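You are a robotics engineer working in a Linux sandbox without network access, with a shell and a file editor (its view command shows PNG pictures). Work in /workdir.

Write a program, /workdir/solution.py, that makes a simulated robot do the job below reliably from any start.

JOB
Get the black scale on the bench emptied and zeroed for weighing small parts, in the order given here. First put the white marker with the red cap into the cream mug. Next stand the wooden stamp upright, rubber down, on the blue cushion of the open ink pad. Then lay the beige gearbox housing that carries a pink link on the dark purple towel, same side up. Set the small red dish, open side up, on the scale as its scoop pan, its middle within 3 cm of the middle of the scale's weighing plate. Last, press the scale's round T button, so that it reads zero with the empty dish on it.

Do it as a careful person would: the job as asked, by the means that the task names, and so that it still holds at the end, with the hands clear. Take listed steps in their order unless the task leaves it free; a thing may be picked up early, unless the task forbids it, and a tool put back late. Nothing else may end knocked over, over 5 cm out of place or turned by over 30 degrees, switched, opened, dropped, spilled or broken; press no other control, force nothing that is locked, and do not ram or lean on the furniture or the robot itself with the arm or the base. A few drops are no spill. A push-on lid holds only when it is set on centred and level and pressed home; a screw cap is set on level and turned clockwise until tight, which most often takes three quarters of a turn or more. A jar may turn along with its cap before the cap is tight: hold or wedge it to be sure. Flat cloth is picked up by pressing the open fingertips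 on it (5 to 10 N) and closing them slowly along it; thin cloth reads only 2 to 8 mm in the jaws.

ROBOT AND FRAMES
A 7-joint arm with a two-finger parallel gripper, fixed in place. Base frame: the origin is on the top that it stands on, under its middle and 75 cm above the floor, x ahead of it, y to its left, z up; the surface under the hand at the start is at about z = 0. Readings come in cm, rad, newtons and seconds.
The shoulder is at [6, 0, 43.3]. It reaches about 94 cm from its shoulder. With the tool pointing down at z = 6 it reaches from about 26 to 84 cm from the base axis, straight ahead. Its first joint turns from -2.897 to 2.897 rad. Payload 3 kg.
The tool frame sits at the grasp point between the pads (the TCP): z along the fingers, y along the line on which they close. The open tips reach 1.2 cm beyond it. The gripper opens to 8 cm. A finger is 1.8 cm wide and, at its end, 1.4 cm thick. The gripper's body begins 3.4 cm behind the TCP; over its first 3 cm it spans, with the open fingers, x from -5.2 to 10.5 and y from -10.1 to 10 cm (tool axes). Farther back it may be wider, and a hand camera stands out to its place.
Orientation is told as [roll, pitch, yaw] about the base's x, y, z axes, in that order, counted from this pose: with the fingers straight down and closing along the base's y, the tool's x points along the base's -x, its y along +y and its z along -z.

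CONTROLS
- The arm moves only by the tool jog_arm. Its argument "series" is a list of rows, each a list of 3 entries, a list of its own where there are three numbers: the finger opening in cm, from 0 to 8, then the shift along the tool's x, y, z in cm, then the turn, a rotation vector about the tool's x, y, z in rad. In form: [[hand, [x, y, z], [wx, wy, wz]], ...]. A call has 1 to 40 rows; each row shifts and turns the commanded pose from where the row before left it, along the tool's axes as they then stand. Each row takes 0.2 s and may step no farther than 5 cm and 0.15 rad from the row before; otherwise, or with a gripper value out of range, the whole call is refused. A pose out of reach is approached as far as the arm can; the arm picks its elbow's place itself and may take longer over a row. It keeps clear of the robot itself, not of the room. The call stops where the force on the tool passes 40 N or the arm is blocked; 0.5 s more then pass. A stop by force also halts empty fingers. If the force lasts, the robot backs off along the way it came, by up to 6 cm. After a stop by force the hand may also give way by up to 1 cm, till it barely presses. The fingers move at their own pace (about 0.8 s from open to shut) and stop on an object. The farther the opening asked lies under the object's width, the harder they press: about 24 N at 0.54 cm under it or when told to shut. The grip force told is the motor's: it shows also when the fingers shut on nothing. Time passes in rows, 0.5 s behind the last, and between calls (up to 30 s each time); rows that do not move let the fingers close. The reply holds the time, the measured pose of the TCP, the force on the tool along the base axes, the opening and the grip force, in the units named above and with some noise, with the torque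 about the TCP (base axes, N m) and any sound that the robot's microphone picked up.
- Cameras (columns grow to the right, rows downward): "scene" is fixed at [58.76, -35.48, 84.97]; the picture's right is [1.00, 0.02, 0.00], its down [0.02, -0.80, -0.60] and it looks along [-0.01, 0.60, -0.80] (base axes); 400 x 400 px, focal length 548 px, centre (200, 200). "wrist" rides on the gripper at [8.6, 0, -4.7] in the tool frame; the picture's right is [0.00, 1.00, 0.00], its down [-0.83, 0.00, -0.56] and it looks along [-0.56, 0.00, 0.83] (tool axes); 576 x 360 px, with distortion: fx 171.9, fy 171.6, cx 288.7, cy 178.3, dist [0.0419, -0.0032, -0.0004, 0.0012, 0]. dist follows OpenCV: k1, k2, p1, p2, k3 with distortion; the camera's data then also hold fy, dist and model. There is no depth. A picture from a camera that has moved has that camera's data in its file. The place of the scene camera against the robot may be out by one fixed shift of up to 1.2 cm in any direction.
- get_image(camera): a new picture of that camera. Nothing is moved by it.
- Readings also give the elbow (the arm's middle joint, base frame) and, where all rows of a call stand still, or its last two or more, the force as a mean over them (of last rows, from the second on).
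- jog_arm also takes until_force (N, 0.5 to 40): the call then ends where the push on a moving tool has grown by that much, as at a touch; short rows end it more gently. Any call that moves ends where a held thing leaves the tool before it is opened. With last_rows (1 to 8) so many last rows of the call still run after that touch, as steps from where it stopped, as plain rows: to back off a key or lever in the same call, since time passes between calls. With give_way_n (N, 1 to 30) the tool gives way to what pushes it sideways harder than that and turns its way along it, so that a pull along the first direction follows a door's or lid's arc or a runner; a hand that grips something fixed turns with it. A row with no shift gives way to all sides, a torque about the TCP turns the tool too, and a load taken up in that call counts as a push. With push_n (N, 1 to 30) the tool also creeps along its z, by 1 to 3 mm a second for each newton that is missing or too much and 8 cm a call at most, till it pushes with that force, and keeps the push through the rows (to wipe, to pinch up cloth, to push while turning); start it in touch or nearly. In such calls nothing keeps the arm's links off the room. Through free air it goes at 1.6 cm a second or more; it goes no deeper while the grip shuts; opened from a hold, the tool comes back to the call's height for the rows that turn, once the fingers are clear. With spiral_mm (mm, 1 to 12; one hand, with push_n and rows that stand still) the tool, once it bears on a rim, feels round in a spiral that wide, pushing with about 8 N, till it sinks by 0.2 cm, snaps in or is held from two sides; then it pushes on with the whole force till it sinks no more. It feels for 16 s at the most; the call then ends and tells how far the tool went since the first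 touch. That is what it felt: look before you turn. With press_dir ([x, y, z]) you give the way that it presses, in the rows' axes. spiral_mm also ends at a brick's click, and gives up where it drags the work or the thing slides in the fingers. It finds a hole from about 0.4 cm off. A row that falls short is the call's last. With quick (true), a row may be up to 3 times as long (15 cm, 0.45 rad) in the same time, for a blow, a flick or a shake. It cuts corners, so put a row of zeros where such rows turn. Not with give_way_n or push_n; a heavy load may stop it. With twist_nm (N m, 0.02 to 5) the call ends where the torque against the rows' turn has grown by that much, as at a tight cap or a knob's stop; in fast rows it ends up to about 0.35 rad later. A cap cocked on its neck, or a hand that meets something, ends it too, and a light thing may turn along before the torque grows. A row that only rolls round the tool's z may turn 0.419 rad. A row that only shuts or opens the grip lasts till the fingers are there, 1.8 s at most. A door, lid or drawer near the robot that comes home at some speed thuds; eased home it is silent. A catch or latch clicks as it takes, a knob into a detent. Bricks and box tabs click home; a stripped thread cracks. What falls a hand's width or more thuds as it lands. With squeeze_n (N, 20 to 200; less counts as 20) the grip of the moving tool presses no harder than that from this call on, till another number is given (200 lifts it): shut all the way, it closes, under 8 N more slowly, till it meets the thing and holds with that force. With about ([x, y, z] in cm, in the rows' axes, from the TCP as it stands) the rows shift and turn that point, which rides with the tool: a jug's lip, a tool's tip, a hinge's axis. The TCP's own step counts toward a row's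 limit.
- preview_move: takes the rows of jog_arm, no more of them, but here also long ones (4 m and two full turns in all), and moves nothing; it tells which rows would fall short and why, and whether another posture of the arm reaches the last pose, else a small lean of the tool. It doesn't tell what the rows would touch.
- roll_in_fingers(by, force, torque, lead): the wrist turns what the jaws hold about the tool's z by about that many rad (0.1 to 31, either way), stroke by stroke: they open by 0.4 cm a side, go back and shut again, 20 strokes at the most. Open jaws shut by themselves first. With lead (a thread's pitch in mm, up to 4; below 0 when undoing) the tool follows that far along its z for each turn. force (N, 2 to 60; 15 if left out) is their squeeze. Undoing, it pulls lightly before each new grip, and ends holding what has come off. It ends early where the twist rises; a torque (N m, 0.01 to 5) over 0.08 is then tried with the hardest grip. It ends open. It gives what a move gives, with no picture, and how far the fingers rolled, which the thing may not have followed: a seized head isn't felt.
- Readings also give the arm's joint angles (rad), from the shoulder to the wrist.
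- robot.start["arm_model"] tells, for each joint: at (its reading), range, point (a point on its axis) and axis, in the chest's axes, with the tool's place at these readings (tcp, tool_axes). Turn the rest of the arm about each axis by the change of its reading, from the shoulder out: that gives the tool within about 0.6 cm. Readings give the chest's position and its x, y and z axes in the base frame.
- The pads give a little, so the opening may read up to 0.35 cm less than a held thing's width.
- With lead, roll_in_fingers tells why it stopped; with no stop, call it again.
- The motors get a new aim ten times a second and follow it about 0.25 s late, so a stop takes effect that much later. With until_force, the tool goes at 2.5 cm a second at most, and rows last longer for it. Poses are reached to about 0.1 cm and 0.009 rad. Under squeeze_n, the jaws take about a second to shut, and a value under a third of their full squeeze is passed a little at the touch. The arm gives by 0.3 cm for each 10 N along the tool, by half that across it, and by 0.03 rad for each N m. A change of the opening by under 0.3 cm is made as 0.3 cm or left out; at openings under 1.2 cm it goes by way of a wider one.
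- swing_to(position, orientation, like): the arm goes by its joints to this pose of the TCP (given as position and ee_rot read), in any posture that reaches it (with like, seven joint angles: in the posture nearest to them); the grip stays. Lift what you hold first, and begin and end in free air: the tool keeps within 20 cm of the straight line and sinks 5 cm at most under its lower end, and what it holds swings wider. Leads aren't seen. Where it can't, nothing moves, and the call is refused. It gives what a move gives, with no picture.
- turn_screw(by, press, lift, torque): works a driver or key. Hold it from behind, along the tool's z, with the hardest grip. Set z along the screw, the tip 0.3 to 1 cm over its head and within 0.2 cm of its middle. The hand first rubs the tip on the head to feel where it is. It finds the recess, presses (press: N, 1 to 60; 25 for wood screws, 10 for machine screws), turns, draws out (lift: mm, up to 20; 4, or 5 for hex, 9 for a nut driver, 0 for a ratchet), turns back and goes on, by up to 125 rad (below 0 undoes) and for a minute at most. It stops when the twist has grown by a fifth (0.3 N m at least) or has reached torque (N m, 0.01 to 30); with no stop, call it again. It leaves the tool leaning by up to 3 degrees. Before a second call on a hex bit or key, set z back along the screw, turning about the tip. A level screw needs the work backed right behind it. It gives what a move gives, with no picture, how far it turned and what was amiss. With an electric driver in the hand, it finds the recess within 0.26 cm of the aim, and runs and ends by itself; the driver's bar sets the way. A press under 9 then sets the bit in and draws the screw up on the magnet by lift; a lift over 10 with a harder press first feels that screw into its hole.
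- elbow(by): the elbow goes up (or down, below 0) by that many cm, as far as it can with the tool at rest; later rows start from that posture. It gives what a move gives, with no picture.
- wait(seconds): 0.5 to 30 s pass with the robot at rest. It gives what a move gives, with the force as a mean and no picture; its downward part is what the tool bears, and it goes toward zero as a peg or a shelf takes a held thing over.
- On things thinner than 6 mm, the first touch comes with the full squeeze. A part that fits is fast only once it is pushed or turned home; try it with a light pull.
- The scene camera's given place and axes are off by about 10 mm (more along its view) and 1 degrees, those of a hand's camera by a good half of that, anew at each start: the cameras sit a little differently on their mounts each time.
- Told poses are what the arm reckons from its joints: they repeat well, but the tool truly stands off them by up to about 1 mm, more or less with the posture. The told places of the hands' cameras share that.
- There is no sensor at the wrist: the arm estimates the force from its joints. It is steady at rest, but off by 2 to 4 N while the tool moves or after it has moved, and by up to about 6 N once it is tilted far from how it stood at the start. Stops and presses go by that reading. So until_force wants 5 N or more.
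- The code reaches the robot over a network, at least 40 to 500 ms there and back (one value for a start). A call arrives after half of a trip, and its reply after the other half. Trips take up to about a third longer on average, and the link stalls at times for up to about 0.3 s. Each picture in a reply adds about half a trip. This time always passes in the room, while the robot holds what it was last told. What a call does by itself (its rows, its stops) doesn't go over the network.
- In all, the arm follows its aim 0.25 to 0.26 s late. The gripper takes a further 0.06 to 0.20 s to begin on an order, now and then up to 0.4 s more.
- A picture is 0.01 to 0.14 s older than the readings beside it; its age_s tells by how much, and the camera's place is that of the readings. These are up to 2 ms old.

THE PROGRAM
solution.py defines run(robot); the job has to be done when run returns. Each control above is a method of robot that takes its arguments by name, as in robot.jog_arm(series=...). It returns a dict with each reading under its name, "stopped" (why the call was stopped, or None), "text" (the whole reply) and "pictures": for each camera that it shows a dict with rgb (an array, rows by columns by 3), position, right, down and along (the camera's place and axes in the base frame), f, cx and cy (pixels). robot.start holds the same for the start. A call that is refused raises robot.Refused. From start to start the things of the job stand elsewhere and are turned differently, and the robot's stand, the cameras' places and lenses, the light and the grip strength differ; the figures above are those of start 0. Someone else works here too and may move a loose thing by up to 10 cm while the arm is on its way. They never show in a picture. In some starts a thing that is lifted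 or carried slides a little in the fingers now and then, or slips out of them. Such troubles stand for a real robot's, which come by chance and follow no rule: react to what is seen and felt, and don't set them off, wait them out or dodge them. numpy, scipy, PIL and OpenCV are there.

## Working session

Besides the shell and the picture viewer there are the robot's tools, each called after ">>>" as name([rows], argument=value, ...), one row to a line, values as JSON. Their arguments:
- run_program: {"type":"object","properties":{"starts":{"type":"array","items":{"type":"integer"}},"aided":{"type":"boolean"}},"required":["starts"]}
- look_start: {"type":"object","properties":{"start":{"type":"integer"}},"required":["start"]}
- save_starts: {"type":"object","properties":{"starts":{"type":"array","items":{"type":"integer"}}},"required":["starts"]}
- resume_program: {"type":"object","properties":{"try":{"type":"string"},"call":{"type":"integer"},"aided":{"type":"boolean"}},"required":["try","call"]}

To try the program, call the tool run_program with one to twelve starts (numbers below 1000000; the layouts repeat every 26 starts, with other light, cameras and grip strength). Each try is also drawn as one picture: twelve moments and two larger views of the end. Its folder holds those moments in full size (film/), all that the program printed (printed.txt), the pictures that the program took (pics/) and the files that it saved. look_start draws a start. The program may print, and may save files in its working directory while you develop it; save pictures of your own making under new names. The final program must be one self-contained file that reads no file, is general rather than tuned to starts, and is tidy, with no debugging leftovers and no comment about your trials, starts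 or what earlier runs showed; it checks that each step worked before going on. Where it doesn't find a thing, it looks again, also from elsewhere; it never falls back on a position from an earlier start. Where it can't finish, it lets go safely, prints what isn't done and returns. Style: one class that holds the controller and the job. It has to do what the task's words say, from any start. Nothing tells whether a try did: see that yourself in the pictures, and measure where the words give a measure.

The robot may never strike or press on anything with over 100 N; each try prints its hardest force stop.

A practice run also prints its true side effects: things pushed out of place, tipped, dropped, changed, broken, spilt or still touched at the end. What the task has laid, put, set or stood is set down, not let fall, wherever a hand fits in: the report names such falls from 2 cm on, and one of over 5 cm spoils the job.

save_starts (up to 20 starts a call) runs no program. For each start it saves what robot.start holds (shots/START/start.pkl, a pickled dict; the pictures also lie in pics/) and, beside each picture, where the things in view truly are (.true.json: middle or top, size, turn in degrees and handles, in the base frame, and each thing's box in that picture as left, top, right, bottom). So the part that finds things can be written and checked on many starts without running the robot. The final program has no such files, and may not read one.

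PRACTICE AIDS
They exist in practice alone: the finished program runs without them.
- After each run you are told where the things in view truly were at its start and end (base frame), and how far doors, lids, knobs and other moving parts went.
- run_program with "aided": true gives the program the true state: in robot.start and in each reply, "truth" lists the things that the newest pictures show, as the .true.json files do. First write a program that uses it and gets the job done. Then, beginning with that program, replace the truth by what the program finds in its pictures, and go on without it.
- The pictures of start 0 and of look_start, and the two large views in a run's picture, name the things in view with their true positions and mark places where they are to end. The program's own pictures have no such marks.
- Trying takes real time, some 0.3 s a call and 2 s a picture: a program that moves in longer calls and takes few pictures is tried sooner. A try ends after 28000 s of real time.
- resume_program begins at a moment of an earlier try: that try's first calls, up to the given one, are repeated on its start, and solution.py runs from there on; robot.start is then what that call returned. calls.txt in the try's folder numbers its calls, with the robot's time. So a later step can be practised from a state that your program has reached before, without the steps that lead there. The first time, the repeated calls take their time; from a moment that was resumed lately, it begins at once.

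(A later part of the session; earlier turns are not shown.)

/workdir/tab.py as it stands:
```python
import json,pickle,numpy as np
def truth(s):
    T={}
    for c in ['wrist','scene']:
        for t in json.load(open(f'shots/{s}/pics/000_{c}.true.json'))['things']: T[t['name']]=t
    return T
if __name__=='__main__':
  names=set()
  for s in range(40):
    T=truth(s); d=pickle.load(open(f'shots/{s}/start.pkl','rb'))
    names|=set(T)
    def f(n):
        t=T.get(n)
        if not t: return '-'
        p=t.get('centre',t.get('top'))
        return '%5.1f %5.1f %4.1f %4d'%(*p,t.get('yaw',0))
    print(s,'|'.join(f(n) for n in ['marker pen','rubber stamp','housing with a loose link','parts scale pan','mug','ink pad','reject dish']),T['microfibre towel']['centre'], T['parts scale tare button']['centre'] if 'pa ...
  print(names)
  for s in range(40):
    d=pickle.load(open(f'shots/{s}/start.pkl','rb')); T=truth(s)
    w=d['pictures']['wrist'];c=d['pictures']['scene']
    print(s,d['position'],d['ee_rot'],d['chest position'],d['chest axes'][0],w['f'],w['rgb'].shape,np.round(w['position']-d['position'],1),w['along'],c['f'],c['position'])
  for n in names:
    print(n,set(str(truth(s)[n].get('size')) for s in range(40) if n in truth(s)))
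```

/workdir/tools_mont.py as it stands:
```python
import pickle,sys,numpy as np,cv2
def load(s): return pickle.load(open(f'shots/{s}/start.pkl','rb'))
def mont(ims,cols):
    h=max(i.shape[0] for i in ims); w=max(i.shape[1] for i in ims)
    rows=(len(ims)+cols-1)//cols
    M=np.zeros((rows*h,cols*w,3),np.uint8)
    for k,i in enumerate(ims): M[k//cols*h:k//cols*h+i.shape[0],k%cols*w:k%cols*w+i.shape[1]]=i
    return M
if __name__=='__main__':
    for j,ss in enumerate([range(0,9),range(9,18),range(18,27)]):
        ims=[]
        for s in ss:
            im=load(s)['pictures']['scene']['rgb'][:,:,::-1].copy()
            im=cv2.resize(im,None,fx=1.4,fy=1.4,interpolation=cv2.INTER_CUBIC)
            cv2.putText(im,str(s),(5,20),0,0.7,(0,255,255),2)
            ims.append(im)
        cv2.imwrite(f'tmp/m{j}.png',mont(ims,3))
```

```bash
cd /workdir; python3 - <<'E'
from tools_mont import *
ims=[]
for s in [1,2,4,7,12,17,21,23,25]:
    im=load(s)['pictures']['wrist']['rgb'][:,:,::-1].copy()
    cv2.putText(im,str(s),(5,20),0,0.7,(0,255,255),2)
    ims.append(im)
cv2.imwrite('tmp/w.png',mont(ims,3))
for s in range(6):
    w=load(s)['pictures']['wrist']; print({k:w[k] for k in ['f','fy','cx','cy','dist']})
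import json
from tab import truth
for s in range(40):
    T=truth(s)
    if 'parts scale' in T: print(s,T['parts scale'])
    if len(T['ink pad']['size'])==3: print(s,T['ink pad'])
E
```

```text
{'f': 171.9, 'fy': 171.6, 'cx': 288.7, 'cy': 178.3, 'dist': array([ 0.0419, -0.0032, -0.0004,  0.0012,  0.    ])}
{'f': 171.9, 'fy': 171.6, 'cx': 288.7, 'cy': 178.3, 'dist': array([ 0.0419, -0.0032, -0.0004,  0.0012,  0.    ])}
{'f': 171.9, 'fy': 171.6, 'cx': 288.7, 'cy': 178.3, 'dist': array([ 0.0419, -0.0032, -0.0004,  0.0012,  0.    ])}
{'f': 171.9, 'fy': 171.6, 'cx': 288.7, 'cy': 178.3, 'dist': array([ 0.0419, -0.0032, -0.0004,  0.0012,  0.    ])}
{'f': 171.9, 'fy': 171.6, 'cx': 288.7, 'cy': 178.3, 'dist': array([ 0.0419, -0.0032, -0.0004,  0.0012,  0.    ])}
{'f': 171.9, 'fy': 171.6, 'cx': 288.7, 'cy': 178.3, 'dist': array([ 0.0419, -0.0032, -0.0004,  0.0012,  0.    ])}
1 {'name': 'parts scale', 'centre': [57.0, 24.5, 0.9], 'size': [17.0, 22.0, 1.8], 'yaw': 180.0, 'tilt': 0, 'foot_top_z': [0.0, 1.8], 'box': [112, 229, 203, 296]}
4 {'name': 'parts scale', 'centre': [67.0, 24.5, 0.9], 'size': [17.0, 22.0, 1.8], 'yaw': 180.0, 'tilt': 0, 'foot_top_z': [0.0, 1.8], 'box': [110, 223, 194, 300]}
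12 {'name': 'parts scale', 'centre': [57.0, 24.5, 0.9], 'size': [17.0, 22.0, 1.8], 'yaw': 180.0, 'tilt': 0, 'foot_top_z': [0.0, 1.8], 'box': [71, 233, 166, 322]}
12 {'name': 'ink pad', 'centre': [71.8, 5.1, 0.8], 'size': [11.0, 14.4, 1.6], 'yaw': -76.0, 'tilt': 0, 'foot_top_z': [0.0, 1.6], 'box': [2, 212, 76, 263]}
20 {'name': 'parts scale', 'centre': [67.0, 24.5, 0.9], 'size': [17.0, 22.0, 1.8], 'yaw': 180.0, 'tilt': 0, 'foot_top_z': [0.0, 1.8], 'box': [60, 134, 161, 195]}
22 {'name': 'parts scale', 'centre': [72.0, 24.5, 0.9], 'size': [17.0, 22.0, 1.8], 'yaw': 180.0, 'tilt': 0, 'foot_top_z': [0.0, 1.8], 'box': [58, 135, 162, 196]}
23 {'name': 'parts scale', 'centre': [67.0, 24.5, 0.9], 'size': [17.0, 22.0, 1.8], 'yaw': 180.0, 'tilt': 0, 'foot_top_z': [0.0, 1.8], 'box': [109, 229, 207, 325]}
36 {'name': 'ink pad', 'centre': [73.7, -1.5, 0.8], 'size': [11.0, 14.4, 1.6], 'yaw': -169.0, 'tilt': 0, 'foot_top_z': [0.0, 1.6], 'box': [77, 119, 130, 151]}
```

View /workdir/tmp/w.png

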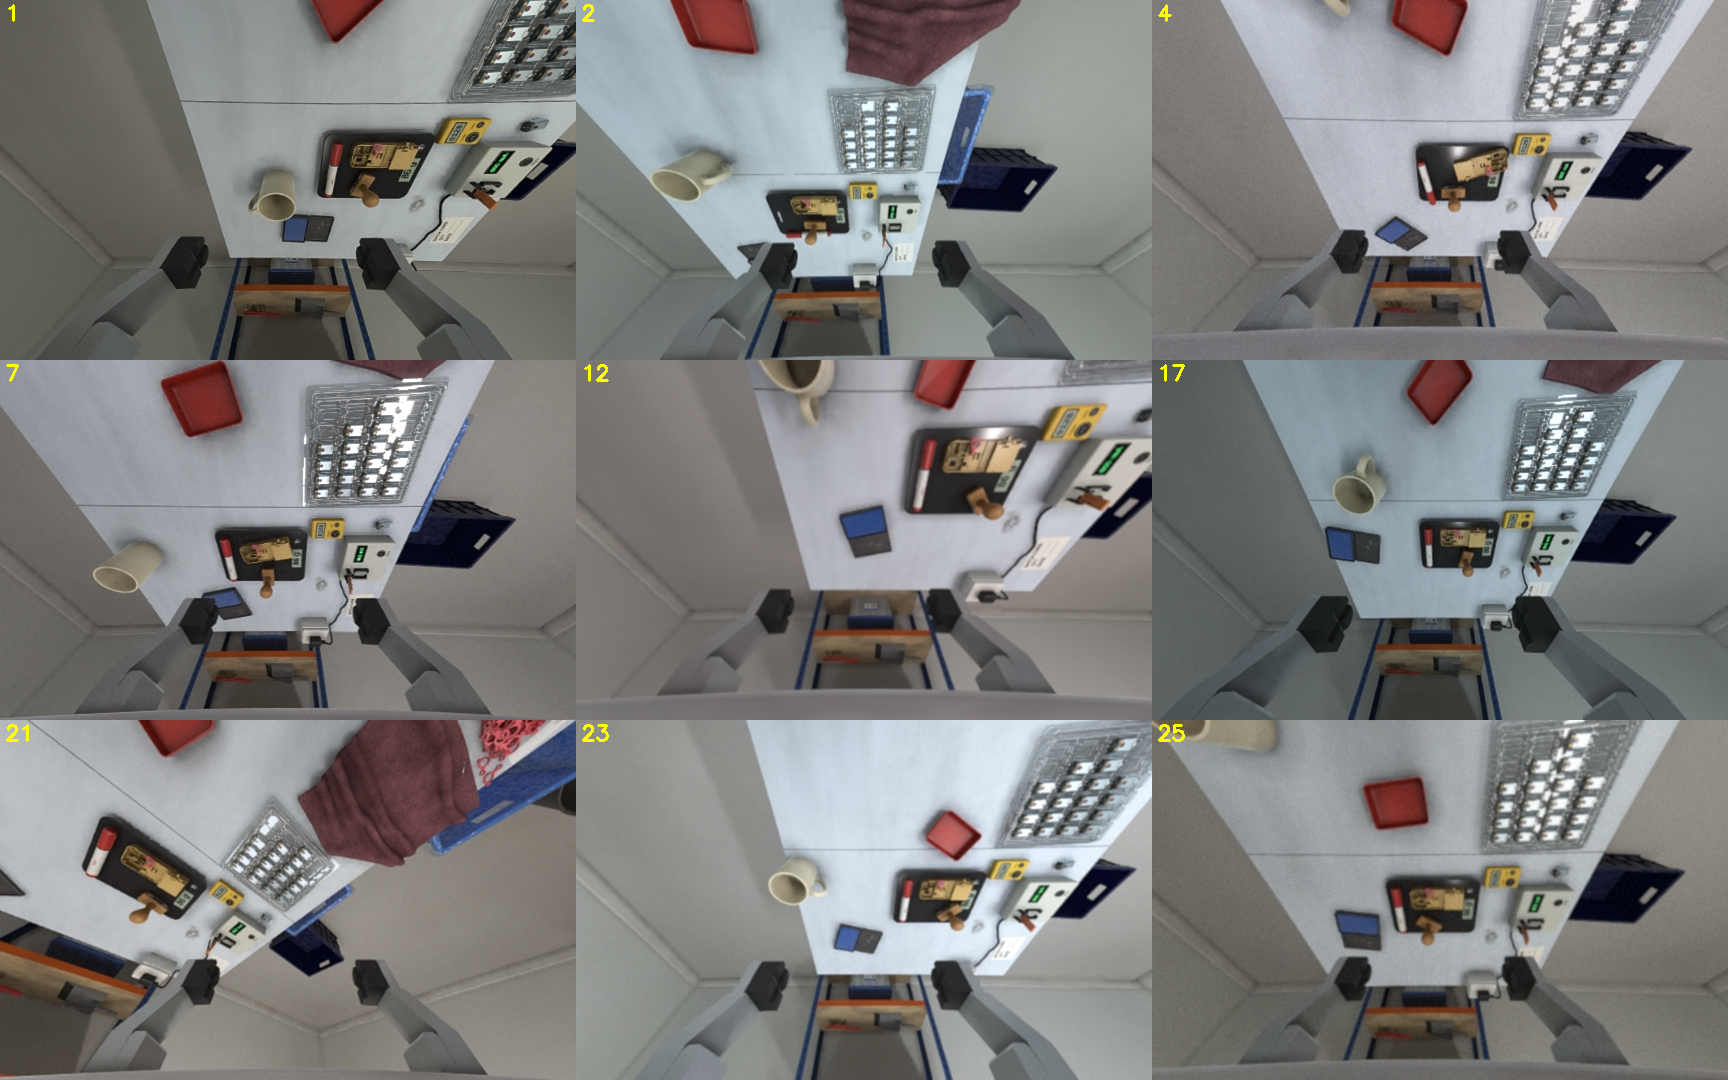

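```bash
cd /workdir; cat > base.py <<'E'
import numpy as np, cv2, pickle, time
from scipy.spatial.transform import Rotation as Rot
DOWN=np.diag([-1.,1.,-1.])
def rv(v): return Rot.from_rotvec(v).as_matrix()
def rz(a): return rv([0,0,a])
def ori(az,tilt,spin):
    "fingers lean outward along azimuth az by tilt; spin about the vertical before leaning"
    return rz(az)@rv([0,-tilt,0])@rz(spin)@DOWN
class Base:
    def __init__(s,robot):
        s.r=robot; s.last=robot.start; s.hand=8.0; s.log=[]
    def pose(s,d=None):
        d=d or s.last
        return np.array(d['position'],float),Rot.from_euler('xyz',d['ee_rot']).as_matrix()@DOWN
    def rows(s,way,hand,step=4.5,turn=0.14):
        p,R=s.pose(); rows=[]
        for p1,R1 in way:
            p1=np.asarray(p1,float)
            w=Rot.from_matrix(R.T@R1).as_rotvec()
            n=max(1,int(np.ceil(max(np.linalg.norm(p1-p)/step,np.linalg.norm(w)/turn))))
            d=(p1-p)/n
            for i in range(n):
                rows.append([hand,[float(x) for x in R.T@d],[float(x) for x in w/n]])
                R=R@rv(w/n)
            p=p1
        return rows
    def go(s,way,hand=None,step=4.5,turn=0.14,**kw):
        if hand is not None: s.hand=hand
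        rows=s.rows(way,s.hand,step,turn)
        for i in range(0,len(rows),40):
            s.last=s.r.jog_arm(series=rows[i:i+40],**kw)
            if s.last['stopped']: print('STOP',s.last['stopped']); break
        return s.last
E
cat base.py > solution.py; cat >> solution.py <<'E'
def run(robot):
    b=Base(robot); out=[robot.start]
    T={t['name']:t for t in robot.start['truth']}
    print(robot.start.keys())
    sc=np.array(T['parts scale pan']['top']); az=np.arctan2(sc[1],sc[0]-6)
    u=np.array([np.cos(az),np.sin(az),0]); z=np.array([0,0,1.])
    def snap(tag):
        p,R=b.pose()
        print(tag,b.last['text'],list(b.last.get('pictures',{})))
        out.append(b.last)
        d=robot.get_image(camera='wrist'); out.append(d)
        if tag=='a': print(d.keys(),d['text'])
    b.go([(sc-8*u+25*z,ori(az,0,0))]); snap('a')
    b.go([(sc-8*u+25*z,ori(az,0,1.57))]); snap('b')
    b.go([(sc-8*u+22*z,ori(az,0.2,3.1))]); snap('c')
    b.go([(sc-4*u+16*z,ori(az,0.55,3.1))]); snap('d')
    b.go([(sc-4*u+16*z,ori(az,0.55,3.1))],hand=0); snap('e')
    p,R=b.pose()
    print(robot.preview_move(series=[[8,[float(x) for x in R.T@(u*30)],[0,0,0]]]))
    print(robot.wait(seconds=0.5))
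    pickle.dump(out,open('out.pkl','wb'))
E
```

```text
(no output)
```

>>> run_program(starts=[9], aided=true)

```text
start 9: the program ran to its end; ended at 17 s after 12 calls; force stops 0; side effects: none; picture: runs/003_start9/film.png
truly, at the start (base frame, cm): marker pen middle [67.0, 16.2, 2.7], turned 180.0 degrees; mug middle [36.3, -0.6, 4.8], turned -174.0 degrees; rubber stamp middle [70.7, 24.7, 5.7], turned -172.0 degrees; ink pad top [84.4, -0.8, 1.4], turned 140.0 degrees; housing with a loose link middle [62.8, 25.4, 2.9], turned 180.0 degrees; microfibre towel middle [20.1, 49.8, 0.9], its own corners [[21.9, 53.3, 0.3], [8.1, 62.7, 0.1], [7.9, 37.5, 0.4], [31.1, 37.3, 0.8]], 73% lying open; reject dish middle [48.3, 21.6, 1.3], turned -147.0 degrees; parts scale pan top [67.0, 22.7, 1.8], turned 180.0 degrees; parts scale tare button middle [61.5, 33.1, 1.9], slid to -0.0 (shut 0.0, open 0.2); toy motor middle [46.9, 37.6, 2.2], turned -178.0 degrees; toy motor middle [44.4, 37.5, 2.2], turned -179.0 degrees; toy motor middle [49.4, 37.6, 2.2], turned -179.0 degrees; toy motor middle [41.9, 37.4, 2.2], turned -178.0 degrees; crank link middle [61.4, 23.7, 3.5], turned 180.0 degrees; toy motor middle [46.8, 41.9, 2.2], turned -178.0 degrees; toy motor middle [44.3, 41.8, 2.2], turned -179.0 degrees
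truly, at the end (base frame, cm): marker pen middle [67.0, 16.2, 2.7], turned 180.0 degrees; mug middle [36.3, -0.6, 4.8], turned -174.0 degrees; rubber stamp middle [70.7, 24.7, 5.7], turned -172.0 degrees; ink pad top [84.4, -0.8, 1.4], turned 140.0 degrees; housing with a loose link middle [62.8, 25.4, 2.9], turned 180.0 degrees; microfibre towel middle [20.1, 49.8, 0.9], its own corners [[21.9, 53.3, 0.3], [8.1, 62.7, 0.1], [7.9, 37.5, 0.4], [31.1, 37.3, 0.8]], 73% lying open; reject dish middle [48.3, 21.6, 1.3], turned -147.0 degrees; parts scale pan top [67.0, 22.7, 1.8], turned 180.0 degrees; parts scale tare button middle [61.5, 33.1, 1.9], slid to -0.0 (shut 0.0, open 0.2); crank link middle [61.4, 23.7, 3.5], turned 180.0 degrees; parts scale middle [67.0, 24.5, 0.9], turned 180.0 degrees; piece counter middle [58.5, 40.0, 0.9], turned 180.0 degrees; count key middle [59.4, 41.8, 1.8], slid to -0.0 (shut 0.0, open 0.2); toy motor middle [49.4, 37.6, 2.2], turned -179.0 degrees; zero key middle [57.0, 41.8, 1.8], slid to -0.0 (shut 0.0, open 0.2); contact arm middle [70.0, 45.5, 7.6], turned to 100.0 degrees (shut -4.0, open 100.0)
truly, parts that move: parts scale tare button slides from 0 (shut) to 2 (open) mm: -0 at the start, -0 to -0 on the way, -0 at the end; count key slides from 0 (shut) to 2 (open) mm: -0 at the start, -0 to -0 on the way, -0 at the end; zero key slides from 0 (shut) to 2 (open) mm: -0 at the start, -0 to -0 on the way, -0 at the end; contact arm turns from -4 (shut) to 100 (open) degrees: 100 at the start, 100 to 100 on the way, 100 at the end
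, 'chest axes': [[1.0, 0.0, 0.0], [0.0, 1.0, 0.0], [0.0, 0.0, 1.0]], 'truth': [{'name': 'marker pen', 'centre': [67.0, 16.2, 2.7], 'size': [13.5, 2.0, 1.8], 'yaw': 180.0, 'tilt': 0, 'foot_top_z': [1.8, 3.6]}, {'name': 'mug', 'centre': [36.3, -0.6, 4.8], 'size': [11.6, 7.8, 9.5], 'yaw': -174.0, 'tilt': 0, 'foot_top_z': [0.0, 9.5], 'handles': [[31.0, -1.2, 5.6]]}, {'name': 'rubber stamp', 'centre': [70.7, 24.7, 5.7], 'size': [6.2, 3.2, 7.8], 'yaw': -172.0, 'tilt': 0, 'foot_top_z': [1.8, 9.6], 'handles': [[70.7, 24.7, 7.9]]}, {'name': 'ink pad', 'top': [84.4, -0.8, 1.4], 'size': [9.6, 5.8], 'yaw': 140.0}, {'name': 'housing with a loose link', 'centre': [62.8, 25.4, 2.9], 'size': [5.7, 12.0, 2.2], 'yaw': 180.0, 'tilt': 0, 'foot_top_z': [1.8, 4.0]}, {'name': 'microfibre towel', 'centre': [20.1, 49.8, 0.9], 'corners': [[7.9, 37.5, 0.4], [31.1, 37.3, 0.8], [25.1, 62.1, 1.4], [8.1, 62.7, 0.1]], 'top_z': 3.0, 'own_corners': [[21.9, 53.3, 0.3], [8.1, 62.7, 0.1], [7.9, 37.5, 0.4], [31.1, 37.3, 0.8]], 'lies_open': 0.73}, {'name': 'reject dish', 'centre': [48.3, 21.6, 1.3], 'size': [10.0, 7.0, 2.5], 'yaw': -147.0, 'tilt': 0, 'foot_top_z': [0.0, 2.5]}, {'name': 'parts scale pan', 'top': [67.0, 22.7, 1.8], 'size': [14.6, 14.0], 'yaw': 180.0}, {'name': 'parts scale tare button', 'centre': [61.5, 33.1, 1.9], 'handles': [[61.5, 33.1, 2.1]], 'moves': 'slides', 'axis': [0.0, 0.0, -1.0], 'now': -0.0, 'shut_open': [0.0, 0.2]}, {'name': 'crank link', 'centre': [61.4, 23.7, 3.5], 'size': [2.8, 1.9, 0.3], 'yaw': 180.0, 'tilt': 0, 'foot_top_z': [3.3, 3.6]}, {'name': 'parts scale', 'centre': [67.0, 24.5, 0.9], 'size': [17.0, 22.0, 1.8], 'yaw': 180.0, 'tilt': 0, 'foot_top_z': [0.0, 1.8]}, {'name': 'piece counter', 'centre': [58.5, 40.0, 0.9], 'size': [5.0, 7.5, 1.8], 'yaw': 180.0, 'tilt': 0, 'foot_top_z':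 [0.0, 1.8]}, {'name': 'count key', 'centre': [59.4, 41.8, 1.8], 'handles': [[59.4, 41.8, 1.9]], 'moves': 'slides', 'axis': [0.0, 0.0, -1.0], 'now': -0.0, 'shut_open': [0.0, 0.2]}, {'name': 'toy motor', 'centre': [49.4, 37.6, 2.2], 'size': [2.0, 3.7, 1.5], 'yaw': -179.0, 'tilt': 0, 'foot_top_z': [1.5, 3.0]}, {'name': 'zero key', 'centre': [57.0, 41.8, 1.8], 'handles': [[57.0, 41.8, 1.9]], 'moves': 'slides', 'axis': [0.0, 0.0, -1.0], 'now': -0.0, 'shut_open': [0.0, 0.2]}, {'name': 'contact arm', 'centre': [70.0, 45.5, 7.6], 'handles': [[70.0, 45.2, 9.4]], 'moves': 'turns', 'axis': [1.0, 0.0, 0.0], 'pivot': [70.0, 45.9, 5.8], 'now': 100.0, 'shut_open': [-4.0, 100.0]}], 'pictures': {}}
```

```bash
cd /workdir; ls runs/003_start9 runs/003_start9/pics; cat runs/003_start9/calls.txt | cut -c1-200; cut -c1-700 runs/003_start9/printed.txt | head -90
```

```text
runs/003_start9:
calls.txt
film
film.png
out.pkl
pics
printed.txt
solution.py

runs/003_start9/pics:
000_scene.json
000_scene.png
000_wrist.json
000_wrist.png
002_wrist.json
002_wrist.png
005_wrist.json
005_wrist.png
007_wrist.json
007_wrist.png
010_wrist.json
010_wrist.png
012_wrist.json
012_wrist.png
1 2.3 s jog_arm
2 2.6 s get_image
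3 6.9 s jog_arm
4 7.2 s get_image
5 10.7 s jog_arm
6 11.0 s get_image
7 12.7 s jog_arm
8 13.0 s get_image
9 14.8 s jog_arm
10 15.1 s get_image
11 15.7 s preview_move
12 17.0 s wait
dict_keys(['stopped', 'text', 'clock', 'position', 'ee_rot', 'force', 'moment', 'gripper_width', 'grasp_force', 'joint angles', 'elbow', 'chest position', 'chest axes', 'truth', 'pictures', 'arm_model'])
a clock: 2.3
position: [59.5, 19.92, 26.81]
ee_rot: [0.002, -0.001, 0.356]
force: [1.6, -1.0, -0.1]
moment: [0.07, 0.1, 0.03]
gripper_width: 8.01
grasp_force: 0.0
joint angles: [0.407, 0.291, -0.051, 2.14, 0.026, 0.709, -0.017]
elbow: [21.69, 6.29, 71.2]
joints allow a turn about the tool's z of: [2.618, -4.189]
chest position: [0.01, 0.0, 43.29]
chest axes: [[1.0, 0.0, 0.0], [0.0, 1.0, 0.0], [0.0, 0.0, 1.0]] []
dict_keys(['stopped', 'text', 'taken', 'truth', 'pictures']) taken
b clock: 6.9
position: [59.48, 19.92, 26.82]
ee_rot: [0.002, 0.0, 1.925]
force: [3.3, -1.2, -0.5]
moment: [0.16, 0.31, 0.07]
gripper_width: 8.01
grasp_force: 0.0
joint angles: [0.185, 0.295, 0.175, 2.138, -0.079, 0.716, -1.515]
elbow: [22.41, 4.5, 71.2]
joints allow a turn about the tool's z of: [4.189, -2.618]
chest position: [0.01, 0.0, 43.29]
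chest axes: [[1.0, 0.0, 0.0], [0.0, 1.0, 0.0], [0.0, 0.0, 1.0]] []
c clock: 10.7
position: [59.53, 19.86, 23.79]
ee_rot: [-0.004, 0.199, -2.826]
force: [2.3, 1.3, 0.1]
moment: [0.01, 0.3, 0.08]
gripper_width: 8.01
grasp_force: 0.0
joint angles: [-0.03, 0.332, 0.36, 2.281, -0.309, 0.363, -2.88]
elbow: [23.7, 2.39, 70.7]
joints allow a turn about the tool's z of: [5.934, -1.222]
chest position: [0.01, 0.0, 43.29]
chest axes: [[1.0, 0.0, 0.0], [0.0, 1.0, 0.0], [0.0, 0.0, 1.0]] []
d clock: 12.7
position: [63.26, 21.4, 17.81]
ee_rot: [-0.026, 0.548, -2.834]
force: [2.7, -0.3, -1.1]
moment: [0.11, 0.17, 0.15]
gripper_width: 8.01
grasp_force: 0.1
joint angles: [0.473, 0.59, -0.225, 2.241, -0.567, -0.272, -2.545]
elbow: [28.4, 9.39, 65.11]
joints allow a turn about the tool's z of: [6.283, -2.094]
chest position: [0.01, 0.0, 43.29]
chest axes: [[1.0, -0.0001, -0.0001], [0.0001, 1.0, 0.0], [0.0001, 0.0, 1.0]] []
e clock: 14.8
position: [63.25, 21.29, 17.79]
ee_rot: [-0.024, 0.55, -2.833]
force: [1.6, -1.0, 0.0]
moment: [0.16, 0.25, 0.12]
gripper_width: 0.0
grasp_force: 29.3
joint angles: [0.48, 0.592, -0.234, 2.243, -0.564, -0.276, -2.546]
elbow: [28.4, 9.51, 65.1]
joints allow a turn about the tool's z of: [6.283, -2.094]
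chest position: [0.01, 0.0, 43.29]
chest axes: [[1.0, 0.0, 0.0], [0.0, 1.0, 0.0], [0.0, 0.0, 1.0]] []
{'stopped': None, 'text': 'would fall short: row 1 (row 1: the arm is stretched; short by 1.9 cm and 0.0 rad; no clear posture reaches the last pose from here)', 'would fall short': 'row 1 (row 1: the arm is stretched; short by 1.9 cm and 0.0 rad; no clear posture reaches the last pose from here)', 'truth': [{'name': 'marker pen', 'centre': [67.0, 16.2, 2.7], 'size': [13.5, 2.0, 1.8], 'yaw': 180.0, 'tilt': 0, 'foot_top_z': [1.8, 3.6]}, {'name': 'mug', 'centre': [36.3, -0.6, 4.8], 'size': [11.6, 7.8, 9.5], 'yaw': -174.0, 'tilt': 0, 'foot_top_z': [0.0, 9.5], 'handles': [[31.0, -1.2, 5.6]]}, {'name': 'rubber stamp', 'centre': [70.7, 24.7, 5.7], 'size': [6.2, 3.2, 7.8], 'yaw': -172.0, 'tilt': 0,
{'stopped': None, 'text': 'clock: 17.0\nposition: [63.25, 21.29, 17.79]\nee_rot: [-0.024, 0.55, -2.833]\nforce: [1.2, -1.1, 0.2]\nmean force: [1.41, -1.06, 0.13]\nmoment: [0.16, 0.2, 0.12]\ngripper_width: 0.0\ngrasp_force: 28.6\njoint angles: [0.48, 0.592, -0.234, 2.243, -0.564, -0.276, -2.546]\nelbow: [28.4, 9.51, 65.1]\nchest position: [0.01, 0.0, 43.29]\nchest axes: [[1.0, 0.0, 0.0], [0.0, 1.0, 0.0], [0.0, 0.0, 1.0]]', 'clock': 17.0, 'position': [63.25, 21.29, 17.79], 'ee_rot': [-0.024, 0.55, -2.833], 'force': [1.2, -1.1, 0.2], 'mean force': [1.41, -1.06, 0.13], 'moment': [0.16, 0.2, 0.12], 'gripper_width': 0.0, 'grasp_force': 28.6, 'joint angles': [0.48, 0.592, -0.234, 2.243, -0.564, -0.
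```

View /workdir/runs/003_start9/film.png

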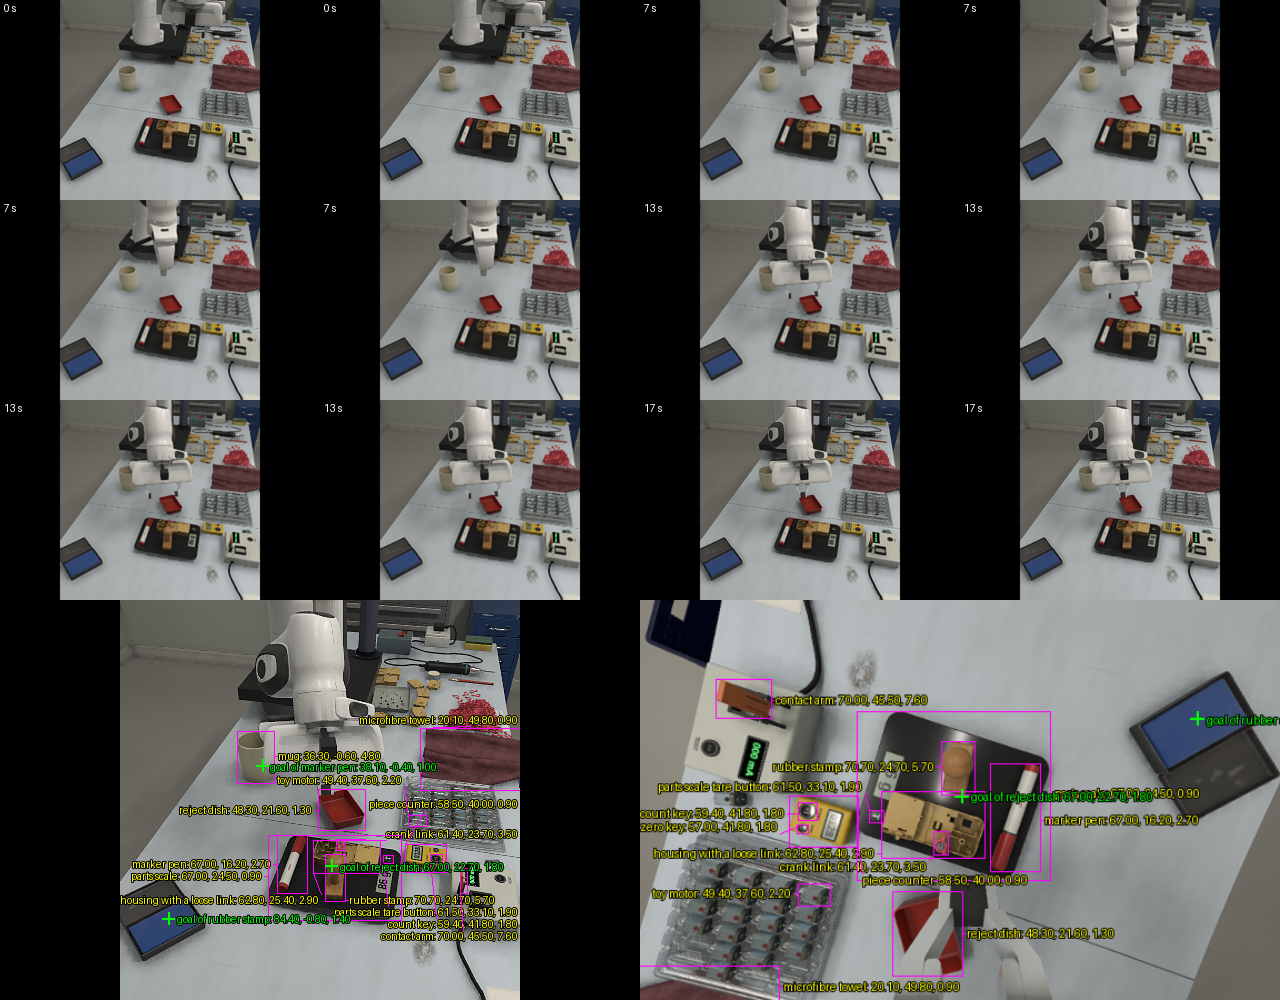

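```bash
cd /workdir; python3 - <<'E'
import pickle,numpy as np,cv2
from base import *
np.set_printoptions(precision=4,suppress=True)
o=pickle.load(open('runs/003_start9/out.pkl','rb'))
m=o[0]['arm_model']
def fk(q):
    R=np.eye(3);t=np.zeros(3)
    for a,p,q0,qi in zip(m['axis'],m['point'],m['at'],q):
        a=np.array(a)/np.linalg.norm(a);Ri=rv(a*(qi-q0)); t=t+R@(p-Ri@p); R=R@Ri
    return R@m['tcp']+t+[0,0,43.3],R@np.array(m['tool_axes']).T
pairs=[(o[0],o[0])]+[(o[i],o[i+1]) for i in range(1,len(o),2)]
for d,e in pairs:
    p=np.array(d['position']);R=Rot.from_euler('xyz',d['ee_rot']).as_matrix()@DOWN
    pf,Rf=fk(d['joint angles'])
    w=e['pictures']['wrist'];C=np.array([w['right'],w['down'],w['along']]).T
    print(pf-p,Rot.from_matrix(R.T@Rf).as_rotvec(),R.T@(w['position']-p),Rot.from_matrix(R.T@C).as_rotvec(),w['age_s'],e.get('taken'))
ims=[cv2.resize(o[i]['pictures']['wrist']['rgb'][:,:,::-1],None,fx=1.5,fy=1.5,interpolation=cv2.INTER_CUBIC) for i in (2,4,6,8)]
from tools_mont import mont
cv2.imwrite('tmp/a.png',mont(ims,2))
E
```

```text
[-0.0615  0.0674  0.0091] [-0.0002  0.0005 -0.0026] [ 8.43  0.02 -4.81] [-0.4669 -0.4691  1.5193] 0.088 None
[0.0154 0.0458 0.0075] [-0.0003 -0.0012  0.0005] [ 8.4361 -0.0524 -4.8086] [-0.4675 -0.4702  1.5186] 0.097 
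[-0.0189  0.0643  0.0169] [ 0.0005  0.0012 -0.0024] [ 8.6078 -0.1444 -4.8203] [-0.4654 -0.4661  1.5191] 0.111 
[-0.0107  0.0538  0.0029] [-0.0002  0.0012 -0.0019] [ 8.7301  0.0668 -4.7992] [-0.4687 -0.4663  1.5234] 0.11 
[ 0.0111 -0.0186 -0.0274] [0.001  0.0001 0.0003] [ 8.7179  0.0557 -4.7691] [-0.4678 -0.4639  1.5198] 0.104 
[ 0.0116 -0.0799 -0.0864] [-0.0008 -0.0012  0.0011] [ 8.7487  0.0392 -4.7261] [-0.4689 -0.4664  1.5198] 0.085 
```

View /workdir/tmp/a.png

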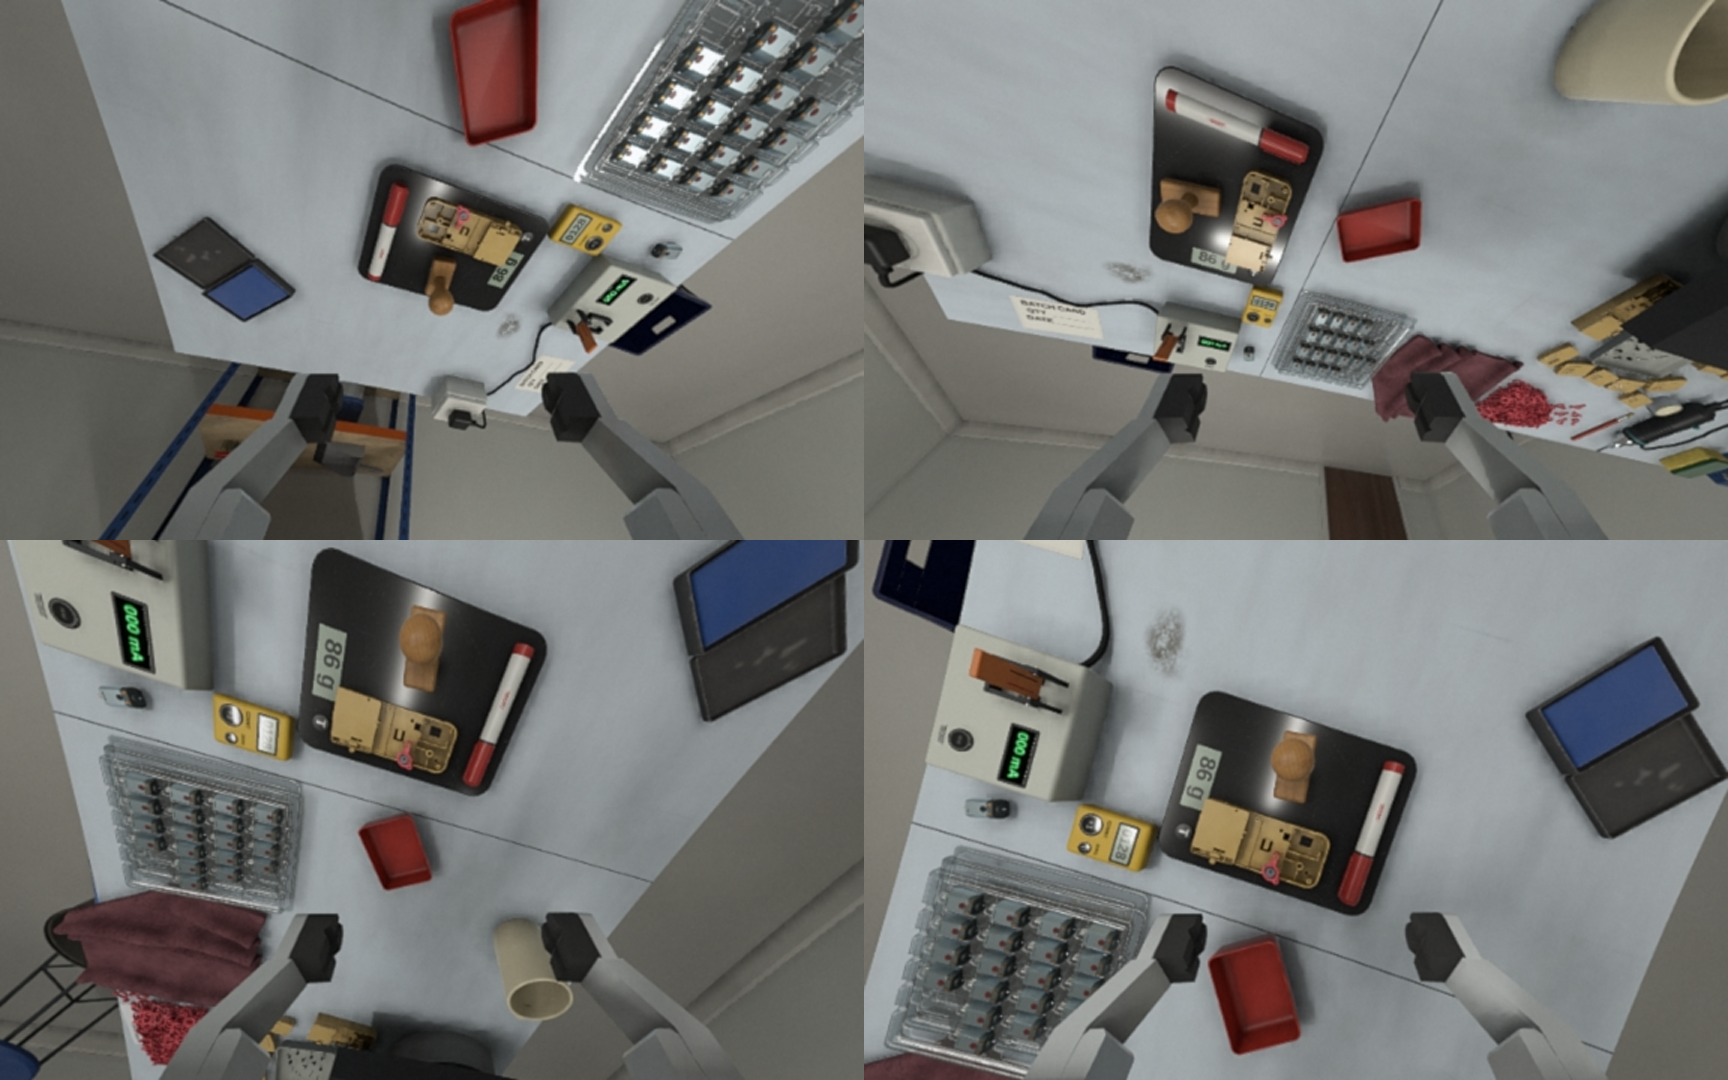

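```bash
cd /workdir; cat >> base.py <<'E'
    def snap(s,tag,cam='wrist'):
        d=s.r.get_image(camera=cam)
        s.log.append(dict(tag=tag,cam=cam,pic=d['pictures'][cam],read={k:v for k,v in s.last.items() if k not in('pictures','truth','text')},truth=d.get('truth')))
    def save(s): pickle.dump(dict(start=s.r.start,log=s.log),open('out.pkl','wb'))
    def cam_at(s,c,R): return (np.asarray(c)-R@np.array([8.6,0,-4.75]),R)
E
cat base.py > solution.py; cat >> solution.py <<'E'
def run(robot):
    b=Base(robot)
    T={t['name']:t for t in robot.start['truth']}
    sc=np.array(T['parts scale pan']['top']); az=np.arctan2(sc[1],sc[0]-6)
    u=np.array([np.cos(az),np.sin(az),0]); z=np.array([0,0,1.])
    b.go([(sc-8*u+25*z,ori(az,0,0))]); b.snap('a')
    b.go([(sc-8*u+25*z,ori(az,0,1.57))]); b.snap('b')
    b.go([(sc-8*u+22*z,ori(az,0.2,3.1))]); b.snap('c')
    b.go([(sc-4*u+16*z,ori(az,0.55,3.1))]); b.snap('d')
    b.go([b.cam_at([74,25,22],ori(0.3,0.55,3.1))]); b.snap('top')
    b.go([([62,12,25],ori(0.3,0.3,2))])
    b.go([([62,12,22],ori(0.3,0,0))])
    b.go([([74,14,9],ori(0.3,0,0.3))]); b.snap('side')
    b.go([([74,14,20],ori(0.3,0,0.3))])
    b.go([([58,20,20],ori(0.3,0,0.3))])
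    b.go([([58,22,8],ori(0.3,0,0.3))]); b.snap('side2')
    b.go([([58,20,22],ori(0.3,0,0.3))])
    b.go([([52,0,18],ori(0,0,0))]); b.snap('mug')
    b.go([([56,-8,22],ori(0,0,1.2))]); b.snap('mug2')
    # hand in front of the scene camera
    c=robot.start['pictures']['scene']; al,ri,dn=c['along'],c['right'],c['down']
    P=c['position']+al*58+dn*8
    R=np.array([-ri,al,dn]).T
    R[:,1]=np.cross(R[:,2],R[:,0])
    b.go([(P,ori(0,0,0))])
    b.go([(P,R)]); b.snap('hx','scene'); print(b.last['position'],b.last['ee_rot'])
    R2=R@rz(-np.pi/2)
    b.go([(P,R2)]); b.snap('hy','scene'); print(b.last['position'],b.last['ee_rot'])
    b.go([(P,R2)],hand=0); b.go([(P,R2)]);b.go([(P,R2)]); b.snap('hy0','scene'); b.snap('closed')
    b.save()
E
```

```text
(no output)
```

>>> run_program(starts=[0], aided=true)

```text
start 0: the program ran to its end; ended at 40 s after 33 calls; force stops 0; side effects: none; picture: runs/004_start0/film.png
truly, at the start (base frame, cm): marker pen middle [77.0, 16.2, 2.7], turned 180.0 degrees; mug middle [53.1, 0.7, 4.8], turned -102.0 degrees; rubber stamp middle [80.7, 23.7, 5.7], turned 62.0 degrees; ink pad top [78.0, 6.7, 1.4], turned -156.0 degrees; housing with a loose link middle [72.8, 25.4, 2.9], turned 180.0 degrees; microfibre towel middle [30.1, 49.8, 0.9], its own corners [[31.9, 53.3, 0.3], [18.1, 62.7, 0.1], [17.9, 37.5, 0.4], [41.1, 37.3, 0.8]], 73% lying open; reject dish middle [57.0, 27.8, 1.3], turned -8.0 degrees; parts scale pan top [77.0, 22.7, 1.8], turned 180.0 degrees; parts scale tare button middle [71.5, 33.1, 1.9], slid to -0.0 (shut 0.0, open 0.2)
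truly, at the end (base frame, cm): marker pen middle [77.0, 16.2, 2.7], turned 180.0 degrees; mug middle [53.1, 0.7, 4.8], turned -102.0 degrees; rubber stamp middle [80.7, 23.7, 5.7], turned 62.0 degrees; ink pad top [78.0, 6.7, 1.4], turned -156.0 degrees; housing with a loose link middle [72.8, 25.4, 2.9], turned 180.0 degrees; microfibre towel middle [30.1, 49.8, 0.9], its own corners [[31.9, 53.3, 0.3], [18.1, 62.7, 0.1], [17.9, 37.5, 0.4], [41.1, 37.3, 0.8]], 73% lying open; parts scale pan top [77.0, 22.7, 1.8], turned 180.0 degrees; ink pad middle [79.5, 3.4, 0.8], turned -156.0 degrees
truly, parts that move: parts scale tare button slides from 0 (shut) to 2 (open) mm: -0 at the start, -0 to -0 on the way, -0 at the end; count key slides from 0 (shut) to 2 (open) mm: -0 at the start, -0 to -0 on the way, -0 at the end; zero key slides from 0 (shut) to 2 (open) mm: -0 at the start, -0 to -0 on the way, -0 at the end
[58.03, -7.02, 33.8] [-0.93, 0.003, 0.028]
[58.04, -6.98, 33.82] [0.009, 0.922, 1.601]
```

```bash
cd /workdir; python3 - <<'E'
import pickle,numpy as np,cv2
from base import *
from tools_mont import mont
o=pickle.load(open('runs/004_start0/out.pkl','rb'))
L={l['tag']:l for l in o['log']}
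ims=[]
for tag,ax in(('hx',0),('hy',1)):
    l=L[tag];c=l['pic'];p=np.array(l['read']['position']);R=Rot.from_euler('xyz',l['read']['ee_rot']).as_matrix()@DOWN
    k=25
    a,zz=np.meshgrid(np.arange(-15,15,1/k),np.arange(-24,4,1/k))
    P=p+a[...,None]*R[:,ax]+zz[...,None]*R[:,2]-c['position']
    u=c['cx']+c['f']*(P@c['right'])/(P@c['along']);v=c['cy']+c['f']*(P@c['down'])/(P@c['along'])
    im=cv2.remap(c['rgb'][:,:,::-1],u.astype('f')-.5,v.astype('f')-.5,cv2.INTER_CUBIC)
    for x in range(-14,15,2):
        cv2.line(im,((x+15)*k,0),((x+15)*k,700),(0,255,0) if x else (0,0,255),1); cv2.putText(im,str(x),((x+15)*k+2,690),0,0.45,(0,255,255),1)
    for z in range(-22,4,2):
        cv2.line(im,(0,(z+24)*k),(750,(z+24)*k),(0,255,0) if z else (0,0,255),1); cv2.putText(im,str(z),(2,(z+24)*k-2),0,0.45,(0,255,255),1)
    ims.append(im)
cv2.imwrite('tmp/a.png',mont(ims,2))
ims=[cv2.resize(L[t]['pic']['rgb'][:,:,::-1],None,fx=1.5,fy=1.5,interpolation=cv2.INTER_CUBIC) for t in ('top','side','side2','mug')]
cv2.imwrite('tmp/b.png',mont(ims,2))
E
```

```text
(no output)
```

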